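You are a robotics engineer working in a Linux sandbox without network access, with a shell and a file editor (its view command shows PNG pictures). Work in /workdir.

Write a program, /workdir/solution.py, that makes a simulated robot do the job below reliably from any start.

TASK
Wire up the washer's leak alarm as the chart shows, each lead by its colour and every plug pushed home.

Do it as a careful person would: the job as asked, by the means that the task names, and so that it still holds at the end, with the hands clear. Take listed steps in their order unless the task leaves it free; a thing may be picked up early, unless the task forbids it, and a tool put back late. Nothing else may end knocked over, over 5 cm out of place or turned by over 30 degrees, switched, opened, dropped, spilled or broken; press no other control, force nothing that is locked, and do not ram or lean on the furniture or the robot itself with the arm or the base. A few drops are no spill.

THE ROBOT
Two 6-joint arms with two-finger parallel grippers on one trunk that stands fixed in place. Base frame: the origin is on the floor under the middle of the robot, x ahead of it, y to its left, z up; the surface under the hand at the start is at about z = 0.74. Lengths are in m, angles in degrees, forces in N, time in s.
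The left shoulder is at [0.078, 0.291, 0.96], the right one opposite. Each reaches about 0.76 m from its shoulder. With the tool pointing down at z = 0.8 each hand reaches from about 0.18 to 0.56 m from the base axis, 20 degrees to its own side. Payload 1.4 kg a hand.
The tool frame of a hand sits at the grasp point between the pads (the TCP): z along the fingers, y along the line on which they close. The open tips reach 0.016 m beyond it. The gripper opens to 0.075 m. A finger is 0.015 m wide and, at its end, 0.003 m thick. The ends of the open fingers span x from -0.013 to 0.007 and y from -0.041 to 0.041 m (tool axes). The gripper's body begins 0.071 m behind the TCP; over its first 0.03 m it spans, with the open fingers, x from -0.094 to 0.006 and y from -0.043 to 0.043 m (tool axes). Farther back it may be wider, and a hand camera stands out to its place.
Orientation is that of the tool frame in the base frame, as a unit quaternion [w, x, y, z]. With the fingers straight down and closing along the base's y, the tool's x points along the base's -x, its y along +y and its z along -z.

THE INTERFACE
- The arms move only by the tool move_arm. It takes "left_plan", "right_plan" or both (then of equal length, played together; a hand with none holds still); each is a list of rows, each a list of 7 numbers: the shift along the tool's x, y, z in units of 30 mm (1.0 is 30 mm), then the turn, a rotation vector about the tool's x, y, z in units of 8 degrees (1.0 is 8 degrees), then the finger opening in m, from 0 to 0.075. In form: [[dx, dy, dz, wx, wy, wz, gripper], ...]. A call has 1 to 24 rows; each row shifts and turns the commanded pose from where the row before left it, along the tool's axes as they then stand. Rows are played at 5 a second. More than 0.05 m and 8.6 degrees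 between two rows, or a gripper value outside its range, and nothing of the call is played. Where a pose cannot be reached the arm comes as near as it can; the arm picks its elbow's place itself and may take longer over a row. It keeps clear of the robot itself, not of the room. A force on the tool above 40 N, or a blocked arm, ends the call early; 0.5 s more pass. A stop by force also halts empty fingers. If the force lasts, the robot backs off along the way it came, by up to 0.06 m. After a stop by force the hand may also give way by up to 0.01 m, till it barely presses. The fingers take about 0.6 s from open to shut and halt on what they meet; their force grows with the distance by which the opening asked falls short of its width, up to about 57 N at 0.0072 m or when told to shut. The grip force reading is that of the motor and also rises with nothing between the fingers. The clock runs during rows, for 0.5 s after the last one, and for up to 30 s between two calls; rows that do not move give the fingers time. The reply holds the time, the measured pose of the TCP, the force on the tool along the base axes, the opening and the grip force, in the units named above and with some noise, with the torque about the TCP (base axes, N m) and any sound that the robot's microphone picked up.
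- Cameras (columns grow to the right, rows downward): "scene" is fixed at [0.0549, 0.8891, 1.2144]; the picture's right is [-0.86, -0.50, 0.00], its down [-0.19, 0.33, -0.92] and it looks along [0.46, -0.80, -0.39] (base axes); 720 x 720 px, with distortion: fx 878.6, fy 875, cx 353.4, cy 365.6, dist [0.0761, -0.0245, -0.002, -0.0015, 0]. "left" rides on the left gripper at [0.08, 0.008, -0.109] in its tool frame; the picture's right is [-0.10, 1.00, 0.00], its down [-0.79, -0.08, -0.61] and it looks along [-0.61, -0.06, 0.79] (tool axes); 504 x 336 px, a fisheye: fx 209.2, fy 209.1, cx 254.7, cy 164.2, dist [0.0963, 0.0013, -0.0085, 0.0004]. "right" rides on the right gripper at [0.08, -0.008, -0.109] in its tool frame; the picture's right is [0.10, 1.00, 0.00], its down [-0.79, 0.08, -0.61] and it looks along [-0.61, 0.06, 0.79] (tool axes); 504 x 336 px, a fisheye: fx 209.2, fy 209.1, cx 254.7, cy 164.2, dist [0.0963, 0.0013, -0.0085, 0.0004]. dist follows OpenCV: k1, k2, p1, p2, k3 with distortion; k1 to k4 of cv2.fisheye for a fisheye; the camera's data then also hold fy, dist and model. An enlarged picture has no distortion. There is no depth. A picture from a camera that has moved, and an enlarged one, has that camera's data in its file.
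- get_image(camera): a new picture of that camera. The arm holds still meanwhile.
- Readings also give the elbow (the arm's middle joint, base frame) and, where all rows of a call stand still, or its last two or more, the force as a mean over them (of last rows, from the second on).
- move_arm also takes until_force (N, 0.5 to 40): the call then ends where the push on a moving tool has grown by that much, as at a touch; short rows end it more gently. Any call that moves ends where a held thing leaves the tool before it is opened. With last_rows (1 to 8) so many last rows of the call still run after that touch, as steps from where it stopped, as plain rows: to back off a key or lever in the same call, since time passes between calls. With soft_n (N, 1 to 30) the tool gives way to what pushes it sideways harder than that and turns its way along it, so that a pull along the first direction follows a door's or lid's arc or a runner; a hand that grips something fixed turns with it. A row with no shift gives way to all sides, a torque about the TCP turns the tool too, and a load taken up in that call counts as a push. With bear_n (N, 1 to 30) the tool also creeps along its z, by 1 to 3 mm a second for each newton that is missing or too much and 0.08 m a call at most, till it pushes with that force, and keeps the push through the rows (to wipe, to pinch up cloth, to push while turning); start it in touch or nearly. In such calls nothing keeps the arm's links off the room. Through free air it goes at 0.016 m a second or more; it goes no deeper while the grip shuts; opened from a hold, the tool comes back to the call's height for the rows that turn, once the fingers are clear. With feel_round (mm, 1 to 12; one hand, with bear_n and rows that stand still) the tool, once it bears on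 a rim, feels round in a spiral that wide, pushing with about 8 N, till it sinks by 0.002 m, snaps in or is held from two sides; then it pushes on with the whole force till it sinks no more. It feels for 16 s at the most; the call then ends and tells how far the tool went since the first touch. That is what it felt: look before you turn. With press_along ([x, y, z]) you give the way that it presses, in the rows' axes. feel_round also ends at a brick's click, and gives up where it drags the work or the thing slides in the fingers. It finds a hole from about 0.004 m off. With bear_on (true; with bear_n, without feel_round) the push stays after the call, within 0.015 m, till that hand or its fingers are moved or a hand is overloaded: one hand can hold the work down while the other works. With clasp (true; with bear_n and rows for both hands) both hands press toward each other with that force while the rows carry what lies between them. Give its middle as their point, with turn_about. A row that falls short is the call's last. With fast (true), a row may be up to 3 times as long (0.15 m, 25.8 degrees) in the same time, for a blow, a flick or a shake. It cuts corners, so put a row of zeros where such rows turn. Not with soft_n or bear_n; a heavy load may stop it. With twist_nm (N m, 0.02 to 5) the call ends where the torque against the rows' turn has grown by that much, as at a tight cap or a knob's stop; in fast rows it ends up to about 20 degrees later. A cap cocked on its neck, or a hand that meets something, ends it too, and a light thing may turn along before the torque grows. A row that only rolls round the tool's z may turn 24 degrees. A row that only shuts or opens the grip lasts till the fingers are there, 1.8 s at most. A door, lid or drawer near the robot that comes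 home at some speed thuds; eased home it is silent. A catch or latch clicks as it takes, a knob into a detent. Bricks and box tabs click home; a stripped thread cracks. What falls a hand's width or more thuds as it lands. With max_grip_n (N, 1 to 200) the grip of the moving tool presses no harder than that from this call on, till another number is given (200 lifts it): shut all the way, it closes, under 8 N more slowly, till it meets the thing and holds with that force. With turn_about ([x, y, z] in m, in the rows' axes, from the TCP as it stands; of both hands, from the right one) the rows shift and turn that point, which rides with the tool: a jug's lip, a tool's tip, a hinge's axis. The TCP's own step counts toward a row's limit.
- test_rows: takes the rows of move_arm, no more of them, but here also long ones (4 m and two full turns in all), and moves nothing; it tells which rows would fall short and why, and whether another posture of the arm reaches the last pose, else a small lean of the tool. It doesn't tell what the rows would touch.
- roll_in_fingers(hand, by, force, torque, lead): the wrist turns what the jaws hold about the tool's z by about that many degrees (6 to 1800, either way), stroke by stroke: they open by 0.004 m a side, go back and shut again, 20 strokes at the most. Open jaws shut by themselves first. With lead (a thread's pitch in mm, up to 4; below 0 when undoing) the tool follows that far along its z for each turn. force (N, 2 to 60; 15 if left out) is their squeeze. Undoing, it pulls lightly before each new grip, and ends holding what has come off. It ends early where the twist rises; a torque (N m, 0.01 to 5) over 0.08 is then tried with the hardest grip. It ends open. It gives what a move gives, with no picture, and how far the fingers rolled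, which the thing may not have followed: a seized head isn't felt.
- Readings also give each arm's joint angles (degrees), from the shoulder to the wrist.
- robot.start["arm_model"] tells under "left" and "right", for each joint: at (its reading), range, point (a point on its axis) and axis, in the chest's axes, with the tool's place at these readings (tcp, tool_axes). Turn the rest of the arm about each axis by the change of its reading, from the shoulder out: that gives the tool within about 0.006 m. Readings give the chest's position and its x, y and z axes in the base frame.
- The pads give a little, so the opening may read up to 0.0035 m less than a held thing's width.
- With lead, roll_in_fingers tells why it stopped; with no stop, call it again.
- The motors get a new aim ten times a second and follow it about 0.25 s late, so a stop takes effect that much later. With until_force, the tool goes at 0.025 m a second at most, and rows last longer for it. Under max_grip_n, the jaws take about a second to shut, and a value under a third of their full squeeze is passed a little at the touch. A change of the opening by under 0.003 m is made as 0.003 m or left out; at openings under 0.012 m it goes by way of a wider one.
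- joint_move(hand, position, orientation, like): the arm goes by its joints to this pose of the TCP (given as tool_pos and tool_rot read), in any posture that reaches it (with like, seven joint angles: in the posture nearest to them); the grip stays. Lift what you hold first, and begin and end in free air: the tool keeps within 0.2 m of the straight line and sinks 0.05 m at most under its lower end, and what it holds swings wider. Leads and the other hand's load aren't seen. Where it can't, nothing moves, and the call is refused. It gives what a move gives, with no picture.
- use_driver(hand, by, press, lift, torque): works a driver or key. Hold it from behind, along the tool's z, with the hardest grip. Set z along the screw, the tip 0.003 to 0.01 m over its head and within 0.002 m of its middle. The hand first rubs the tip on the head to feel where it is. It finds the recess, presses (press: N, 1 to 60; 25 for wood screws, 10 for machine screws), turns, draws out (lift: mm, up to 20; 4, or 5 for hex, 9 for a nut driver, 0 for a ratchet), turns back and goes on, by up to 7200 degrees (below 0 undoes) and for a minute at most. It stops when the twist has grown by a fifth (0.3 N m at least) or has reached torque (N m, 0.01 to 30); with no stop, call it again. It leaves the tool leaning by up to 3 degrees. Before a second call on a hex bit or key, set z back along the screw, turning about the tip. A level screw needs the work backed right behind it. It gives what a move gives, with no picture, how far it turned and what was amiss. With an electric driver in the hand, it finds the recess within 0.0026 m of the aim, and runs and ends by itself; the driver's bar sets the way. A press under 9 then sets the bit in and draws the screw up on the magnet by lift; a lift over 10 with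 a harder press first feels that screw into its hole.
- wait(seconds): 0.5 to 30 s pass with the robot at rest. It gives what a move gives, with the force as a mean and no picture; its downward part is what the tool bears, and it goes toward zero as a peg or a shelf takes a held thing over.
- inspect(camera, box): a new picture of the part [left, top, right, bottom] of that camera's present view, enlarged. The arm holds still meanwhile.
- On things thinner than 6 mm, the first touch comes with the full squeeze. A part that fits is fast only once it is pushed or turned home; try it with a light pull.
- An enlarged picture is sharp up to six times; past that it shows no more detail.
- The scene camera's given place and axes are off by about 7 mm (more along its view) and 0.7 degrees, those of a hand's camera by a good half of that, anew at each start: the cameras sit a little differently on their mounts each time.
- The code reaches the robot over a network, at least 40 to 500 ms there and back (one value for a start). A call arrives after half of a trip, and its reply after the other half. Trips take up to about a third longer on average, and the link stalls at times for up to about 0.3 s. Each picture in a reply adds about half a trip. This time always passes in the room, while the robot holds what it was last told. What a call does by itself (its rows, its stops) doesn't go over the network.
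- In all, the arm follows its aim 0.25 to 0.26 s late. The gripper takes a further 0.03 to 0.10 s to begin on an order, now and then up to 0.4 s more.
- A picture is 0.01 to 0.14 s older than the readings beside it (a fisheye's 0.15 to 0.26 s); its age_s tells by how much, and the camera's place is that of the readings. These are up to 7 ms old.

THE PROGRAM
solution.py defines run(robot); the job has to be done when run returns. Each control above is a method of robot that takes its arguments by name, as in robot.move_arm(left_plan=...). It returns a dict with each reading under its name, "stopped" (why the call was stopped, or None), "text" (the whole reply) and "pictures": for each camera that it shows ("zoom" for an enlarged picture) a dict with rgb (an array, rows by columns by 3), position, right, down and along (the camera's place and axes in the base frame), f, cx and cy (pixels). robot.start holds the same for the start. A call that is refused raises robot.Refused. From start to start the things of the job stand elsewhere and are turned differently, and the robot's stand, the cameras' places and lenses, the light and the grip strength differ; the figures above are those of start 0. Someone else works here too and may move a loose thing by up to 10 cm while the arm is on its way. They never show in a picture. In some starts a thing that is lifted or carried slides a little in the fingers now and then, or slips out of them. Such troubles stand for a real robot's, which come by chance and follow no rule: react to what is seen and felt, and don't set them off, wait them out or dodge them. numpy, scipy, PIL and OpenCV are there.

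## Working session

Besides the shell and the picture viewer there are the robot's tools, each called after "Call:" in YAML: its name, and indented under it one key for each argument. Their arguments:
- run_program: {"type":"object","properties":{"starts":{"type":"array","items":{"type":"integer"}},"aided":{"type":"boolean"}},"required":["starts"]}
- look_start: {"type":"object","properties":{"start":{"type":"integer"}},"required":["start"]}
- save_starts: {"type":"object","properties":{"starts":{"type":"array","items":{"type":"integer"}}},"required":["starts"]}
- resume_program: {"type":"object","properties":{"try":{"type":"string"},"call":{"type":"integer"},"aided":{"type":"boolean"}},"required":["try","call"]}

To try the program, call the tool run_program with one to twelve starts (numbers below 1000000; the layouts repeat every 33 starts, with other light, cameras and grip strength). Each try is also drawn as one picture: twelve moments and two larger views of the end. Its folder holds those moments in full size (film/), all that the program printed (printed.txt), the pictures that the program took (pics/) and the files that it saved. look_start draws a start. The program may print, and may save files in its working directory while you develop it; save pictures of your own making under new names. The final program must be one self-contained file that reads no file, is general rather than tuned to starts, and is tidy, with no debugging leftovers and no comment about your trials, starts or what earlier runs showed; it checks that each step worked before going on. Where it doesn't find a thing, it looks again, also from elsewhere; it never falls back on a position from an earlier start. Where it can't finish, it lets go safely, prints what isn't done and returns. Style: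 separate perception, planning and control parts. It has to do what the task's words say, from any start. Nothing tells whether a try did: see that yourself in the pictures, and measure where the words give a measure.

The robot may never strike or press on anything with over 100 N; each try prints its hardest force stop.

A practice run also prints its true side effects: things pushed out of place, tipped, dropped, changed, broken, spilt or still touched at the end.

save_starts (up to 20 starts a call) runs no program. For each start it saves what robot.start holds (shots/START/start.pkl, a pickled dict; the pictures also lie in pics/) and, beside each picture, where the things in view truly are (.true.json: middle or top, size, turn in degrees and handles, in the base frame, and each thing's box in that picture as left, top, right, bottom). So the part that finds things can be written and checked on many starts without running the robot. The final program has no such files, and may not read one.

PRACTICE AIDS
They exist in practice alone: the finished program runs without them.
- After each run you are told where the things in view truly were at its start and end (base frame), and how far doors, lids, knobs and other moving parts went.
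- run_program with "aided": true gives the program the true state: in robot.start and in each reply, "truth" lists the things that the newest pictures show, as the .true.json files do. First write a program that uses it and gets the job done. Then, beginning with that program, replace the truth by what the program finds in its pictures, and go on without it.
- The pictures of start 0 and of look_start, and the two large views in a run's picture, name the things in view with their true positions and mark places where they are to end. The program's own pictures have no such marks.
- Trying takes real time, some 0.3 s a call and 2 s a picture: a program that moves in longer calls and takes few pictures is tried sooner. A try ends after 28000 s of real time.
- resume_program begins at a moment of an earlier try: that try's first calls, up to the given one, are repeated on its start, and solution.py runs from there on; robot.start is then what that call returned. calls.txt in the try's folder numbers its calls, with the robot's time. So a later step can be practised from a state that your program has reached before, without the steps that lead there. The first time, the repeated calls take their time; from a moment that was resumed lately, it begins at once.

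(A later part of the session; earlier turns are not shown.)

```bash
cd /workdir && wc -l src/*.py solution.py && cat dev/build.sh && cat dev/hook.py && cat dev/brief.sh
```

```text
   143 src/a_base.py
    73 src/b_model.py
   141 src/c_face.py
   308 src/d_plug.py
   168 src/d_table.py
    74 src/d_wiring.py
   154 src/e_kin.py
   276 src/f_plan.py
   176 src/g_arm.py
   582 src/h_job.py
  2212 solution.py
  4307 total
#!/bin/sh
cd /workdir; cat src/*.py "$@" > solution.py; python -m py_compile solution.py && wc -l solution.py


# ---------------------------------------------------------------- dev hook
import pickle, traceback, builtins
np.set_printoptions(precision=4, suppress=True, linewidth=170)
def ypr(R): return Rotation.from_matrix(R).as_euler('ZYX',degrees=True).round(1)
_LAST=[None]; _PUSH=[]; _LOG=[]; _N=[0]; _F=open('log.txt','w'); _CALL=[0,0.]; _SUM=[]
def log(*a): _F.write(f'[{_CALL[0]} p{_N[0]}] '+' '.join(str(x) for x in a)+'\n'); _F.flush()
def print(*a): log('PRINT',*a); _SUM.append(' '.join(str(x) for x in a).replace('Trying again: the ','')[:45])
def mm(v): return (np.asarray(v)/MM).round(1)
def _pack(o):
    if isinstance(o,Pose): return ('pose',o.R,o.p)
    if isinstance(o,Picture): return ('pic',o.serial)
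    if isinstance(o,tuple) and hasattr(o,'_fields'): return {k:_pack(v) for k,v in zip(o._fields,o) if k not in('view','hand')}
    if isinstance(o,(list,tuple)): return [_pack(v) for v in o]
    if isinstance(o,Solid): return ('solid',o.pose.R,o.pose.p,np.array([o.low,o.high])/MM)
    if isinstance(o,(Hand,Arm)): return o.side
    if isinstance(o,(TopView,Job,Scene)) or callable(o): return None
    return o
def _wrap(owner,name,show=None,store=True,before=None):
    f=owner[name] if isinstance(owner,dict) else getattr(owner,name)
    static=not isinstance(owner,dict) and isinstance(owner.__dict__[name],staticmethod)
    def g(*a,**k):
        if before: log(name,before(*a,**k))
        r=f(*a,**k)
        if store: _LOG.append((name,_CALL[0],_pack(a),_pack(r)))
        if show:
            t=show(r,*a,**k)
            if t is not None: log(' ',name,t)
        return r
    if isinstance(owner,dict): owner[name]=g
    else: setattr(owner,name,staticmethod(g) if static else g)
_look=Arm.look
def _l(self,*a,**k):
    P=_look(self,*a,**k); _N[0]+=1; P.serial=_N[0]
    _LOG.append(('look',_CALL[0],P.serial,self.side,self.gain,{k:_pack(v) for k,v in P.__dict__.items() if k not in('rgb','balanced')})); return P
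Arm.look=_l
G=globals()
_wrap(G,'fit_fingers',lambda r,p,t,o:None if r is None and log('NO FINGERS') else mm(r.p-t.p) if r else None)
_wrap(G,'locate_face',lambda r,*a:'NONE' if r is None else f'{len(r.marks)} marks {[m[-6:] for m in r.marks if m in SOCKETS]} e {r.error:.2f}')
_wrap(G,'fit_held',lambda r,p,c,t,g:f'{mm(r.pose.p)} {ypr(r.pose.R)[1]} from {mm(g.p)} {ypr(g.R)[1]} q {r.front:.2f} {r.rear:.2f} {r.seen:.2f} dtip {mm((g.inv@r.pose)([.014,0,0])-[.014,0,0])}')
_wrap(G,'measure_plug',lambda r,p,c,g,*a:f'{r.p} {ypr(r.R)} d {mm(r.p-g.p)}')
_wrap(G,'measure_gap',lambda r,*a:'NONE' if r is None else mm(r))
_wrap(TopView,'__init__')
_wrap(Job,'survey',lambda r,j,p,*a:f"{p[:2].round(2)} "+'; '.join(f'{s.colour[:3]} {s.middle[0]:.3f},{s.middle[1]:.3f} {np.degrees(wrap(s.yaw)):.0f} s{s.score:.2f} c{j.scene.trouble(s,body_of(s)):.2f}' for s in j.fresh if s.view is j.scene.views[0] and j.scene.sockets(s.colour)),False)
def _g(g): return f'{g.hand.side} {g.handle.point[:2].round(3)} yaw {np.degrees(wrap(g.yaw)):.0f} tilt {np.degrees(g.tilt):.0f} behind {g.handle.behind:.3f}'
_wrap(Job,'connect',None,False,lambda j,c,g,s:f'===== {c} -> {s} '+_g(g))
_wrap(Job,'shift',None,False,lambda j,c,g,f,p:(_SUM.append('shift '+c),f'===== {c} '+_g(g)+' TO '+_g(f)[5:-20]+f' plug {p[:2].round(2)}')[1])
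_wrap(Job,'push_again',None,False,lambda j,c,s:(_SUM.append('again '+s),f'===== {c} {s}')[1])
_wrap(Arm,'grip',lambda r,a,o:f'w {mm(a.width)} z {mm(a.pose.p[2]-TABLE_Z)} F {_LAST[0][a.side+"_wrist_force"]}' if o==0 else None,False)
_wrap(Arm,'settle',lambda r,a,p,t,**k:f'{mm(a.pose.p-p.p)} {np.degrees(a.pose.minus(p)[:3]).round(1)}',False)
_wrap(Job,'wiggle',lambda r,a,h,p,s,f,*x:_PUSH.append(f'{f:.0f}'+'!,'*a.snapped) or f'F {f} {a.sounds} encgap {mm(-(s.inv@a.pose@h.pose).p[0])} w {mm(a.width)}',False)
_wrap(Hold,'draw_back',lambda r,h,e,b,d:f'{mm(b)} setback {mm(setback_of(h))}',False)
_wrap(TopView,'far_end',lambda r,v,c,s:r and f'{r.middle} {np.degrees(r.yaw):.0f}' or 'NONE',False)
_td=Job.touch_down
def _td2(arm,pose):
    r=arm.reach; z=[]
    def r2(p,**k): r(p,**k); z.append(f'{mm(p.p[2]-pose.p[2]):.0f}:{mm(arm.pose.p[2]-pose.p[2])}/{_LAST[0][arm.side+"_wrist_force"][2]}')
    arm.reach=r2
    try: _td(arm,pose)
    finally: del arm.reach; log('  touch',*z,'fwd',mm((arm.pose.p-pose.p)@np.cross(pose.R[:,1],UP)))
Job.touch_down=staticmethod(_td2)
_wrap(Job,'sight_seat',lambda r,j,a,h,s:f'front {mm((r.inv@a.pose@h.pose).p)} tip {mm((r.inv@a.pose@h.pose)([PIN_LENGTH[h.colour]*MM,0,0])[1:])} yp {ypr((r.inv@a.pose@h.pose).R)[:2]}',False)
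class _P(pickle.Pickler):
    def persistent_id(s,o):
        if isinstance(o,type) and G.get(o.__name__) is o and o.__module__==Job.__module__: return 'C'+o.__name__
        if isinstance(o,_Robot): return 'R'
        if isinstance(o,TopView): return 'N'
def snapshot(tag,*a):
    with open(f'state{_CALL[0]}{tag}.pkl','wb') as f: _P(f).dump((JOB,a))
def restore(path,robot):
    global JOB
    class U(pickle.Unpickler):
        def persistent_load(s,i): return G[i[1:]] if i[0]=='C' else robot if i=='R' else None
    JOB,a=U(open(path,'rb')).load(); JOB.scene.views=[]; JOB.fresh=[]; return JOB,a
def _snap(name):
    f=getattr(Job,name)
    def g(s,*a): snapshot(name,*a); return f(s,*a)
    setattr(Job,name,g)
for _n in('press_home','step','enter'): _snap(_n)
class _Robot:
    def __init__(s,r): s.r=r; s.start=r.start; s.Refused=r.Refused
    def __getattr__(s,n):
        f=getattr(s.r,n)
        def g(**k):
            o=f(**k); _CALL[0]+=1; _LAST[0]=o; _CALL[1]=o.get('clock',0)
            if n=='inspect' and o.get('truth') and _TRUTH[0]:
                T=o['truth']; T=T['things'] if isinstance(T,dict) else T
                T=[t for t in T if t['name']==_TRUTH[0]+' plug']
                if T: t=max(T,key=lambda t:t['centre'][2]-abs(t['centre'][1]-_TRUTH[1])); log('   TRUE',t['centre'],'yaw',t['yaw']+90,'tilt',t['tilt'],t['foot_top_z'])
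                _TRUTH[0]=None
            if n!='inspect':
                x=[l for l in o['text'].split('\n') if not l.startswith(('left','right','chest','clock','heard','stop')) or l.startswith(('left hand','right hand'))]
                if x or o['stopped']: log('  ROBOT',n,(o['stopped'] or '')[:90],x)
            return o
        return g
_TRUTH=[None,0]
_lah=Job.look_at_held
def _l2(arm,h):
    _TRUTH[:]=h.colour,arm.pose.p[1]; g=h.pose; r=_lah(arm,h); P=arm.pose@h.pose
    log('   hold',mm(h.pose.p),ypr(h.pose.R)[1],'moved',mm((g.inv@h.pose).p),'setback',mm((P([-.0135,0,0])-arm.pose(FINGER_TIP))@P.R[:,0]),ypr(P.R)[:2]); return r
Job.look_at_held=staticmethod(_l2)
_run=run
MOST_STEPS=34
_wrap(G,'read_chart',lambda r,p,c:f'{c.p} {r is not None}',False)
def run(robot):
    global JOB
    init=Job.__init__
    def i2(s,r):
        global JOB
        JOB=s; init(s,r)
    Job.__init__=i2
    try: _run(_Robot(robot))
    except BaseException: builtins.print(traceback.format_exc()[-900:]); log(traceback.format_exc())
    st={k:v for k,v in robot.start.items() if k!='pictures'}
    pickle.dump((st,_LOG,None if JOB.scene is None else JOB.scene.calibration.state),open('log.pkl','wb'))
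    builtins.print('pushes',' '.join(p for p in _PUSH if '!' in p),'home',sum(JOB.scene.plugged.values()) if JOB.scene else None,'|',' | '.join(_SUM)[:400])
#!/bin/sh
# brief view of a run's log
grep -E "${2:-=====|grip w|sight_seat|wiggle|PRINT|ROBOT|measure_gap|Error}" /workdir/runs/$1/log.txt | cut -c1-${3:-125} | sed -E 's/ +/ /g; s/sight_seat //'
```

```bash
cd /workdir && cat src/h_job.py
```

```text
LEAD_PLACES = [(-150, 130), (-150, -130), (-120, 400), (-120, -420), (130, 420), (130, -440), (-150, 0)]
AIM_OFFSETS = np.array([(0, 0), (0, 0), (0, 0), (0, -2), (0, 2), (2, 0), (-2, 0), (0, -4), (0, 4)]) * MM
PUSHES = [(13, 0), (16, 0), (16, -2.5), (16, 2.5), (20, 0), (20, -3), (20, 3), (24, 0)]  # force, pitch in degrees
TOUCH, LIGHT_PULL = 2.5, 4.0
HOME_GAP = 2.3 * MM  # the most that a latched plug seems to stand out
MOST_STEPS = 60


class Job:
    """Does the wiring step by step, each from a fresh look."""

    def __init__(self, robot):
        self.arms = [Arm(robot, side) for side in ("left", "right")]
        self.parked = set()
        self.scene = None
        self.fresh, self.last_seen = [], {}
        self.failures, self.shifts = Counter(), Counter()

    # ---- getting about

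    def arm_of(self, hand):
        return next(arm for arm in self.arms if arm.hand is hand)

    @staticmethod
    def parking(arm, tilt=35, height=0.26, inward=0.0):
        side = 1 if arm.side == "left" else -1
        return Pose(tool_axes(-side * inward, np.radians(tilt)), [0.27, side * (0.42 - inward / 3), TABLE_Z + height])

    def go(self, arm, q, holding=False):
        stops = self.scene.route(arm.hand, arm.q, q, holding)
        if stops is None:
            raise Setback(f"no free way for the {arm.side} arm")
        arm.move(stops, step=0.025 if holding else 0.035, rest=2)

    def park(self, arm):
        if arm not in self.parked:
            self.go(arm, arm.joints(self.parking(arm)))
            self.parked.add(arm)

    def travel(self, arm, q):
        for other in self.arms:
            if other is not arm:
                self.park(other)
        self.parked.discard(arm)
        self.go(arm, q)

    def pictures_of(self, point, half_size, distances, elevations, yaw=0.0, hands=None):
        """Pictures of the surroundings of a point, from one viewpoint after the other."""
        corners = np.array([(x, y, z) for x in (-1, 1) for y in (-1, 1) for z in (-1, 1)]) * half_size
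        for hand, q in self.scene.viewpoints(point, distances, elevations, yaw, hands):
            arm = self.arm_of(hand)
            try:
                self.travel(arm, q)
            except Setback:
                continue
            yield arm, arm.look(point + corners @ rot(UP * yaw).T)

    # ---- getting to know the place

    def learn_fingers(self, arm):
        for tilt, height in ((0, 0.21), (-12, 0.18), (10, 0.15)):
            arm.reach(self.parking(arm, tilt, height), rest=2)
            picture = arm.look(arm.pose(np.array([(6, y, z) for y in (-50, 50) for z in (-25, 30)]) * MM), 10)
            fingers = fit_fingers(picture, arm.hand.fingers, arm.width)
            if fingers is not None:
                arm.hand.fingers = fingers
                break
        arm.reach(self.parking(arm), rest=1)
        self.parked.add(arm)

    def find_board(self):
        hands = [arm.hand for arm in self.arms]

        def assume(siren):
            self.scene = Scene(Calibration(hands, siren - [0.01, SOCKETS["siren"].y * MM, 0]))

        for inward, arm in product((0.0, 0.4, 0.7), self.arms[::-1]):
            if inward:
                self.parked.discard(arm)
                arm.reach(self.parking(arm, inward=inward), rest=2)
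            siren = spot_siren(arm.look())
            if siren is None:
                continue
            assume(siren)
            for looker, picture in self.pictures_of(siren, (0.03, 0.13, 0.06), (0.27, 0.33), (35, 45)):
                nearer = spot_siren(picture)
                assume(siren if nearer is None else nearer)
                if self.sight_board(looker, [picture], search=True):
                    return
        raise Setback("the board was not found")

    def sight_board(self, arm, pictures, search=False):
        """Takes in a sighting of the board's front; returns the board's pose as this hand now finds it."""
        camera, board = pictures[0].pose, self.scene.board
        ahead = camera.R @ unit(np.r_[(np.array(pictures[0].rgb.shape[:2]) / 2 - pictures[0].centre)
                                      / pictures[0].focal, 1])
        pivot = camera.p + ahead * (board.R[:, 0] @ (board.p - camera.p)) / (board.R[:, 0] @ ahead)
        guesses = [(0, 0)] + [(turn, shift) for shift in (0, 0.03, -0.03) for turn in (0, 0.15, -0.15) if search]
        for turn, shift in guesses:
            guess = Pose(rot(UP * turn), pivot + [shift, 0, 0]) @ Pose(p=-pivot) @ board
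            fit = locate_face(pictures, camera.inv @ guess, *((30.0, 0.12) if search else (15.0, 0.04)))
            local = fit and self.scene.calibration.update(arm.hand, pictures[0].q, fit)
            if local:
                return arm.hand.camera(pictures[0].q) @ local
        return None

    def calibrate(self):
        for arm, y, turn in ((self.arms[1], 0.0, 0.25), (self.arms[0], 0.15, 0.0), (self.arms[0], 0.0, -0.25)):
            board = self.scene.board
            pictures = self.pictures_of(board([0, y, 0.01]), (0.0, 0.11, 0.05), (0.25, 0.3), (45, 35),
                                        yaw_of(board.R[:, 0]) + turn, [arm.hand])
            if not any(self.sight_board(arm, [picture], search=True) for _, picture in pictures):
                raise Setback(f"the {arm.side} camera did not find the board")

    def study_chart(self):
        for y in (0.0, -0.12, 0.12):
            for arm, picture in self.pictures_of(self.scene.board([0.24, y, 0.11]), (0.05, 0.36, 0.14), (0.5, 0.44),
                                                 (32, 40)):
                chart = locate_chart(picture, self.scene.board)
                if chart is not None:
                    picture = arm.look(chart(chart_points((-220, 220), (0, 280)).reshape(-1, 3)))
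                    self.scene.chart = locate_chart(picture, self.scene.board) or chart
                    self.scene.wiring = read_chart(picture, self.scene.chart) or {}
                    if self.scene.wiring:
                        return
        raise Setback("the chart could not be read")

    # ---- finding leads

    def survey(self, point, turn=0.0):
        """Looks at the table round a point and notes the plugs that lie there."""
        point = np.r_[point[:2], TABLE_Z]
        for _, picture in self.pictures_of(point, (0.14, 0.19, 0), (0.37, 0.31), (74, 66, 58, 50, 42, 35), turn):
            view = TopView(picture, point, 0.23, self.scene.solids())
            self.scene.views = [view] + self.scene.views[:11]
            self.fresh = distinct(self.fresh + [plug for colour in self.scene.wiring for plug in view.plugs(colour)])
            for colour in self.scene.wiring:
                if self.plugs(colour):
                    self.last_seen[colour] = np.mean([plug.middle for plug in self.plugs(colour)], 0)
            return

    def plugs(self, colour):
        return [plug for plug in self.fresh if plug.colour == colour][:len(self.scene.sockets(colour))]

    def search(self, colour):
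        """Looks, from ever more places, until the loose plugs of this colour are seen or their place can be told."""
        near = self.last_seen.get(colour, self.scene.seat(self.scene.wiring[colour][1]).p)
        places = sorted((self.scene.board([x * MM, y * MM, 0]) for x, y in LEAD_PLACES),
                        key=lambda place: np.linalg.norm(place - near))
        first = [(near - [0.03, 0, 0], 0.0)] if colour in self.last_seen else []
        looks = first + [(place, turn) for turn in (0.0, 0.5, -0.5) for place in places]
        for count, (place, turn) in enumerate(looks):
            plugs = [plug for plug in self.plugs(colour) if plug.score > (1.15 if count < 4 else 0)]
            if len(plugs) == len(self.scene.sockets(colour)) or (plugs and count >= 2):
                break
            if count == 4 and (ends := self.cable_ends(colour)):
                return ends
            self.survey(place, turn)
        return self.plugs(colour)

    def cable_ends(self, colour):
        """Follows the cable of a half plugged lead to where its loose plug should be."""
        for socket in self.scene.sockets(colour, True):
            seat = self.scene.seat(socket)
            self.survey(seat([-0.13, 0, 0]))
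            end = self.scene.views[0].far_end(colour, seat)
            if end is not None:
                return [end]
        return []

    # ---- taking and moving leads

    def take(self, colour, grasp):
        """Shuts the fingers on a handle, steering by close looks. Returns the arm and the grasp as it was made."""
        arm = self.arm_of(grasp.hand)
        self.fresh = []
        self.scene.snags.append(grasp.handle.point)
        self.travel(arm, arm.joints(grasp_pose(grasp).shifted(HOVER * UP)))
        for count in range(4):
            grasp = self.refined(arm, colour, grasp)
            above = grasp_pose(grasp).shifted(0.02 * UP)
            if count and abs(above.inv(arm.pose.p)[1]) < 2.5 * MM:
                break
            arm.reach(above, step=0.012, rest=1)
            arm.settle(above, np.array([1.5, 1.5, 3]) * MM, tries=2)
        self.touch_down(arm, grasp_pose(grasp))
        self.pinch(arm, grasp.handle)
        return arm, grasp

    def refined(self, arm, colour, grasp):
        handle = grasp.handle
        picture = arm.look(handle.point + patch((-45, 40), (45,)) @ rot(UP * grasp.yaw).T)
        view = TopView(picture, handle.point, 0.08, self.scene.solids())
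        if handle.behind:
            found = view.cable_near(colour, handle.point, handle.yaw)
        else:
            found = self.close_look(view, colour, handle)
        if found is None:
            raise Setback(f"the {colour} lead is not where it was seen")
        point, yaw = found
        grasp = grasp._replace(handle=handle._replace(point=point, yaw=yaw), yaw=grasp.yaw + wrap(yaw - handle.yaw))
        if self.scene.clearance([grasp_pose(grasp)]) < 2 * MM:
            raise Setback(f"no room for the fingers at the {colour} lead")
        return grasp

    @staticmethod
    def close_look(view, colour, handle):
        near = [plug for plug in view.plugs(colour)
                if np.linalg.norm(plug.middle - handle.point) < 0.035 and abs(wrap(plug.yaw - handle.yaw)) < 0.7]
        if not near:
            return None
        plug = max(near, key=lambda each: each.score - 10 * np.linalg.norm(each.middle - handle.point))
        guess = Pose(rot(UP * plug.yaw), plug.middle + BODY_LENGTH / 2 * MM * heading(plug.yaw))
        pose = measure_plug(view.picture, colour, guess)
        return pose([-BODY_LENGTH / 2 * MM, 0, 0]), yaw_of(pose.R[:, 0])

    @staticmethod
    def touch_down(arm, pose):
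        """Lowers the fingers through this pose until their tips stand on the table."""
        for depth in np.array([2, 6, 10, 14]) * MM:
            before = arm.pose.p[2]
            arm.reach(pose.shifted(-depth * UP), step=0.007, rest=1, free=False)
            lag = arm.pose.p[2] - pose.p[2] + depth
            if lag > 6 * MM or (lag > 2.5 * MM and before - arm.pose.p[2] < 2 * MM):
                break
        if arm.pose.p[2] > pose.p[2] + 8 * MM:
            raise Setback("the fingers came down on something")

    @staticmethod
    def pinch(arm, handle):
        """Shuts the fingers; if they slide over a cable, once more from lower down."""
        arm.grip(0.0)
        least, most = CABLE_WIDTHS if handle.behind else PLUG_WIDTHS
        if handle.behind and arm.width < least:
            arm.grip(OPEN)
            arm.reach(arm.pose.shifted(-8 * MM * UP), step=0.005, rest=1, free=False)
            arm.grip(0.0)
        if not least < arm.width < most:
            raise Setback("the fingers did not get a clean hold")

    def lift(self, arm, backward, pull):
        """Draws the lead back from under what may lie on it, then raises it."""
        drawn = arm.pose.shifted(pull * backward + 6 * MM * UP)
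        if self.scene.clearance([drawn]) < 3 * MM or arm.hand.solve(drawn, arm.q) is None:
            drawn = arm.pose.shifted(6 * MM * UP)
        with suppress(Stopped):
            arm.reach(arm.pose.shifted(4 * MM * UP), free=False)
        arm.reach(drawn, drawn.shifted((HOVER - 4 * MM) * UP), step=0.012, rest=2)

    def let_go(self, arm):
        arm.grip(OPEN)
        for away in (HOVER * UP - 0.01 * heading(yaw_of(arm.pose.R[:, 1]) - np.pi / 2), HOVER * UP, [-0.03, 0, 0.03]):
            if arm.hand.solve(arm.pose.shifted(away), arm.q, 0.02) is not None:
                arm.reach(arm.pose.shifted(away), step=0.015, free=False)
                return

    def put_down(self, arm):
        """Lays what the fingers still hold on the table, clear of the board."""
        pose, back = arm.pose, -self.scene.board.R[:, 0]
        drop = pose(FINGER_TIP)[2] - TABLE_Z - 0.002
        for distance in np.arange(0, 0.2, 0.02) if arm.width > 0.0005 and drop > 0.012 else ():
            over = pose.shifted(distance * back)
            if self.scene.clearance([over, over.shifted(-drop * UP)], FULL_HAND) > 0.04:
                arm.reach(over, over.shifted(-drop * UP), step=0.015, free=False)
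                break

    def withdraw(self):
        """After a setback: frees both hands and gets them off the table."""
        for arm in self.arms:
            if not arm.opening:
                with suppress(Setback):
                    self.put_down(arm)
            if not arm.opening or arm.pose.p[2] < TABLE_Z + 0.055:
                with suppress(Setback):
                    self.let_go(arm)

    def shift(self, colour, grasp, final, place):
        """Moves a plug, by its body or by its cable, to a better place."""
        arm, _ = self.take(colour, grasp)
        self.scene.missed_places.append(place)
        goal, backward = grasp_pose(final).shifted(3 * MM * UP), -heading(grasp.handle.yaw)
        way = (goal.p - arm.pose.p) @ backward
        self.lift(arm, backward, np.clip(way, 0.0, 0.06))
        self.go(arm, arm.joints(goal.shifted(HOVER * UP)), holding=not grasp.handle.behind)
        arm.reach(goal, step=0.015, free=False)
        self.let_go(arm)
        self.last_seen[colour] = (place + grasp.handle.point + grasp.handle.behind * heading(grasp.handle.yaw)) / 2

    # ---- plugging in

    @staticmethod
    def look_at_held(arm, hold):
        picture = arm.look((arm.pose @ hold.pose)(patch((-32, 36), (10,))))
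        if not PLUG_WIDTHS[0] < arm.width < PLUG_WIDTHS[1]:
            raise Setback(f"the {hold.colour} plug is no longer properly held")
        hold.update(picture)
        return picture

    def sight_seat(self, arm, hold, socket):
        """Looks at the held plug and the board together. Returns the seat as the hand now finds it."""
        seat = self.scene.seat(socket)
        close = self.look_at_held(arm, hold)
        board = self.sight_board(arm, [arm.look(seat(SOCKET_SURROUNDINGS)), close])
        if board is None:
            raise Setback(f"the {socket} socket could not be seen")
        return self.scene.seat(socket, board)

    def feel_face(self, arm, hold, socket, seat):
        """Touches the pin lightly to the housing beside the socket, to learn how far it stands out of the fingers."""
        beside = (6 * MM * np.sign(arm.chain.shoulder[1]), 0)
        arm.reach(aiming(seat, hold, 9 * MM, beside), step=0.005)
        steps = [(aiming(seat, hold, standoff * MM, beside), 0) for standoff in (6, 3, 0, -2)]
        steps += [(aiming(seat, hold, -4 * MM, beside), TOUCH * share) for share in (0.3, 0.7, 1, 1)]
        with suppress(Stopped):
            arm.press(steps, hold.tip, seat.R[:, 0])
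        seat = self.sight_seat(arm, hold, socket)
        hold.draw_back(arm.hand.fingers.inv.p, (seat.inv @ arm.pose)(hold.tip)[0], arm.pose.R.T @ seat.R[:, 0])
        arm.reach(arm.pose.shifted(-5 * MM * seat.R[:, 0]), step=0.005, free=False)
        if setback_of(hold) < 2 * MM:
            raise Setback(f"the {hold.colour} plug sits too deep in the fingers")
        return seat

    def enter(self, arm, hold, socket):
        """Brings the pin into the socket, steering by sight. Returns the seat."""
        seat = self.scene.seat(socket)
        self.go(arm, arm.joints(aiming(seat, hold, 0.04, (0, 0.025))), holding=True)
        arm.reach(aiming(seat, hold, 0.026), aiming(seat, hold, 0.018), step=0.012, rest=2)
        seat = self.feel_face(arm, hold, socket, self.sight_seat(arm, hold, socket))
        for offset in AIM_OFFSETS:
            for _ in range(3):
                arm.reach(aiming(seat, hold, 4 * MM, offset), step=0.005, rest=1)
                arm.settle(aiming(seat, hold, 4 * MM, offset), np.array([1.5, 0.5, 0.5]) * MM, tries=3)
                seat = self.sight_seat(arm, hold, socket)
                if np.hypot(*(seat.inv @ arm.pose)(hold.tip)[1:] - offset) < 1.3 * MM:
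                    break
            steps = [(aiming(seat, hold, standoff * MM, offset), 0) for standoff in (2, 0, -2, -4)]
            self.wiggle(arm, hold, aiming(seat, hold, -5 * MM, offset), seat, 6.0, steps)
            seat = self.sight_seat(arm, hold, socket)
            if self.entered(arm, hold, seat):
                return seat
            arm.reach(arm.pose.shifted(-9 * MM * seat.R[:, 0]), step=0.005, free=False)
        raise Setback(f"the {hold.colour} plug did not go into the {socket} socket")

    @staticmethod
    def entered(arm, hold, seat):
        depth, *aside = (seat.inv @ arm.pose)(hold.tip)
        return depth > 1.8 * MM + max(np.hypot(*aside) - 1.5 * MM, 0)

    @staticmethod
    def wiggle(arm, hold, pose, seat, force, approach=()):
        """One push along the socket from a pose of the fingers, with a small circling so that the pin cannot jam."""
        pivot = hold.pose([0.002, 0, 0])

        def leaning(turn):
            axes = rot(seat.R @ turn) @ pose.R
            return Pose(axes, pose(pivot) - axes @ pivot)

        lean = np.radians(1.5 if force < 18 else 1.1)
        steps = [(pose, force * share / 3) for share in (1, 2, 3)]
        steps += [(leaning(lean * np.array([0, np.sin(phase), np.cos(phase)])), force)
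                  for phase in np.arange(10) * 2 * np.pi / 5]
        steps += [(pose, force * share / 3) for share in (2, 1, 0, 0)]
        with suppress(Stopped):
            arm.press([*approach, *steps], pivot, seat.R[:, 0])

    def press_home(self, arm, hold, socket, seat):
        """Pushes ever harder until the plug is heard to snap in, or else holds against a light pull."""
        for force, pitch in PUSHES:
            if arm.snapped:
                return True
            if not self.entered(arm, hold, seat):
                raise Missed(f"the {hold.colour} plug came out of the {socket} socket")
            gap = np.clip(-(seat.inv @ arm.pose @ hold.pose).p[0] - 4 * MM, 0, 6 * MM)
            pose = seat @ Pose(rot([0, np.radians(pitch), 0]), [-gap, 0, 0]) @ hold.pose.inv
            self.wiggle(arm, hold, pose, seat, force)
            if not arm.snapped:
                seat = self.sight_seat(arm, hold, socket)
        if not arm.snapped:
            self.wiggle(arm, hold, seat @ hold.pose.inv, seat, -LIGHT_PULL)
            seat = self.sight_seat(arm, hold, socket)
        return arm.snapped or (seat.inv @ arm.pose @ hold.pose).p[0] > -1.5 * MM

    def take_plug(self, colour, grasp):
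        """Takes a plug by the rear half of its body. Returns the arm and the hold."""
        arm, grasp = self.take(colour, grasp)
        pose, middle = grasp_pose(grasp), grasp.handle.point
        for attempt in range(4):
            if attempt:
                arm.grip(OPEN)
                arm.reach(arm.pose.shifted(6 * MM * UP), pose.shifted(6 * MM * UP), step=0.007, free=False)
                self.touch_down(arm, pose)
                self.pinch(arm, grasp.handle)
            hold = Hold(colour, lying_hold(arm.pose, middle))
            if hold.entangled(self.look_at_held(arm, hold)):
                raise Setback(f"another lead is caught above the {colour} plug")
            middle = (arm.pose @ hold.pose)([-BODY_LENGTH / 2 * MM, 0, 0])
            if 6.5 * MM < setback_of(hold) < 16 * MM:
                return arm, hold
            pose = pose.shifted(np.clip(0.8 * (setback_of(hold) - GRIP_SETBACK), -6 * MM, 6 * MM) * heading(grasp.yaw))
        raise Setback(f"the {colour} plug does not sit well in the fingers")

    def connect(self, colour, grasp, socket):
        arm, hold = self.take_plug(colour, grasp)
        self.lift(arm, -heading(grasp.yaw), 0.015)
        self.finish_push(arm, hold, socket, self.enter(arm, hold, socket))

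    def finish_push(self, arm, hold, socket, seat):
        self.scene.plugged[socket] = False
        try:
            home = self.press_home(arm, hold, socket, seat)
        except Missed:
            del self.scene.plugged[socket]
            raise
        except Setback:
            home = False
        self.let_go(arm)
        self.check(socket, home)

    def check(self, socket, was_home):
        """Looks whether a plug is in this socket and still home, and notes that. Returns how far it stands out."""
        seat, gaps = self.scene.seat(socket), []
        colour = next(colour for colour, sockets in self.scene.wiring.items() if socket in sockets)
        for turn in (0.0, 0.4, -0.4, 0.2, -0.2):
            for arm, picture in self.pictures_of(seat([-0.01, 0, 0.005]), (0.035, 0.08, 0.02), (0.24,),
                                                 (60, 54, 48, 42), yaw_of(seat.R[:, 0]) + turn):
                board = self.sight_board(arm, [picture])
                if board is not None:
                    camera = arm.hand.camera(picture.q)
                    gaps.append(measure_gap(picture, colour, camera.inv @ self.scene.seat(socket, board)))
                break
            if len(gaps) == 3 or min(gaps, default=np.inf) < (HOME_GAP if was_home else np.inf):
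                break
        if not gaps:
            raise Setback(f"the {socket} socket could not be seen")
        self.scene.plugged[socket] = was_home and min(gaps) < HOME_GAP
        if min(gaps) == np.inf:
            del self.scene.plugged[socket]
        return min(gaps)

    def push_again(self, colour, socket):
        """Takes hold of a plug that is in its socket but not known to be home, and pushes it."""
        gap = self.check(socket, False)
        if socket not in self.scene.plugged:
            return
        seat = self.scene.seat(socket)
        arm = min(self.arms, key=lambda each: abs(each.chain.shoulder[1] - seat.p[1]))

        def grasp_at(seat):
            yaw = yaw_of(seat.R[:, 0])
            return Grasp(arm.hand, Handle(seat([-gap - BODY_LENGTH / 2 * MM, 0, -0.002]), yaw, 0.0), yaw, GRIP_TILTS[0])

        self.travel(arm, arm.joints(grasp_pose(grasp_at(seat)).shifted(0.035 * UP)))
        for _ in range(3):
            seat = self.scene.seat(socket, self.sight_board(arm, [arm.look(seat(SOCKET_SURROUNDINGS))]))
            above = grasp_pose(grasp_at(seat)).shifted(0.022 * UP)
            if np.linalg.norm(above.p - arm.pose.p) < 2.5 * MM:
                break
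            arm.reach(above, step=0.012, rest=1)
            arm.settle(above, np.array([1.5, 1.5, 2]) * MM, tries=2)
        arm.reach(grasp_pose(grasp_at(seat)), step=0.007, rest=1, free=False)
        arm.settle(grasp_pose(grasp_at(seat)), np.array([3, 3, 1.5]) * MM, tries=2)
        self.pinch(arm, grasp_at(seat).handle)
        try:
            seat = self.scene.seat(socket, self.sight_board(arm, [arm.look(seat(SOCKET_SURROUNDINGS))]))
        except Setback:
            self.let_go(arm)
            raise
        plug = arm.pose.inv @ seat
        x, _, z = plug([-gap - BODY_LENGTH / 2 * MM, 0, 0])
        hold = Hold(colour, held_pose(x, z, np.arctan2(plug.R[2, 0], -plug.R[0, 0])))
        self.finish_push(arm, hold, socket, seat)

    # ---- the whole job

    def next_colour(self):
        """A lead that is begun; else a free one that lies near and will not hang over other loose plugs."""
        def cost(colour):
            begun = len(self.scene.sockets(colour, True))
            ys = np.array([SOCKETS[socket].y for socket in self.scene.wiring[colour]]) * MM
            seen = self.last_seen.get(colour)
            far = seen is None or abs(self.scene.board.inv(seen)[1] + 0.04) > 0.33
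            trouble = sum(self.scene.trouble(plug, body_of(plug)) for plug in self.plugs(colour))
            covered = sum(np.abs(ys - self.scene.board.inv(plug.middle)[1]).min() < 0.025
                          for other in self.scene.wiring if other != colour for plug in self.plugs(other))
            return 0.5 * far + trouble + np.ptp(ys) + 0.1 * covered + 0.4 * self.failures[colour] - begun

        return min((colour for colour in self.scene.wiring if self.scene.sockets(colour)), key=cost, default=None)

    def step(self, colour):
        """Plugs in one end of this lead, or else brings it to where it can be taken."""
        plugs = self.search(colour)
        if not plugs:
            raise Setback(f"no loose {colour} plug was found")
        plan = self.scene.plan_connection(plugs, 0.06 + 0.05 * self.shifts[colour])
        if plan is None:
            shift = self.scene.plan_shift(plugs) or self.scene.plan_shift(self.cable_ends(colour))
            if shift is not None:
                self.shifts[colour] += 1
                return self.shift(colour, *shift)
            plan = self.scene.plan_connection(plugs, 1.0)
        if plan is None:
            self.fresh = []
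            raise Setback(f"the {colour} lead cannot be taken")
        self.shifts[colour] = 0
        grasp, socket = plan
        for other in plugs:
            if np.linalg.norm(other.middle - grasp.handle.point) > 0.02:
                self.last_seen[colour] = 0.75 * other.middle + 0.25 * self.scene.seat(socket)([-0.15, 0, 0])
        self.connect(colour, grasp, socket)
        self.scene.snags, self.scene.missed_places = [], []

    def learn_hands(self):
        for arm in self.arms:
            self.learn_fingers(arm)
            arm.opening = OPEN

    def look_round(self):
        for x, y in LEAD_PLACES[:2]:
            self.survey(self.scene.board([x * MM, y * MM, 0]))

    def prepare(self):
        for stage in (self.learn_hands, self.find_board, self.calibrate, self.study_chart, self.look_round):
            for tries_left in (2, 1, 0):
                try:
                    stage()
                    break
                except Setback as setback:
                    if not tries_left:
                        raise
                    print(f"Trying again: {setback}")

    def undone(self):
        """The colour and socket of each plug that is not known to be home."""
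        return [(colour, socket) for colour, sockets in self.scene.wiring.items() for socket in sockets
                if not self.scene.plugged.get(socket)]

    def work(self):
        unchecked = []
        for _ in range(MOST_STEPS):
            loose = [(colour, socket) for colour, socket in self.undone() if socket in self.scene.plugged]
            colour = loose[0][0] if loose else self.next_colour()
            for arm in self.arms:
                arm.sounds.clear()
            try:
                while unchecked:
                    socket = unchecked.pop()
                    self.check(socket, self.scene.plugged[socket])
                    colour = None
                if not self.undone():
                    return
                if colour is not None:
                    self.push_again(*loose[0]) if loose else self.step(colour)
            except Setback as setback:
                print(f"Trying again: {setback}")
                self.failures[colour] += 1
                self.withdraw()
            if not self.undone() or any("pop" in arm.sounds for arm in self.arms):
                unchecked = [socket for socket in SOCKETS if socket in self.scene.plugged]

    def finish(self):
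        """Gets both hands clear and tells how far the job has got."""
        if self.scene is not None:
            self.withdraw()
            for arm in self.arms:
                with suppress(Setback):
                    self.park(arm)
        if self.scene is None or not self.scene.wiring:
            print("Not done: no lead is plugged in.")
        elif self.undone():
            print("Not done: " + ", ".join(f"the {colour} plug at {socket}" for colour, socket in self.undone()))
        else:
            print("All leads are plugged in as the chart shows.")


def run(robot):
    job = Job(robot)
    try:
        job.prepare()
        job.work()
    except Setback as setback:
        print(f"Stopped: {setback}")
    job.finish()
```

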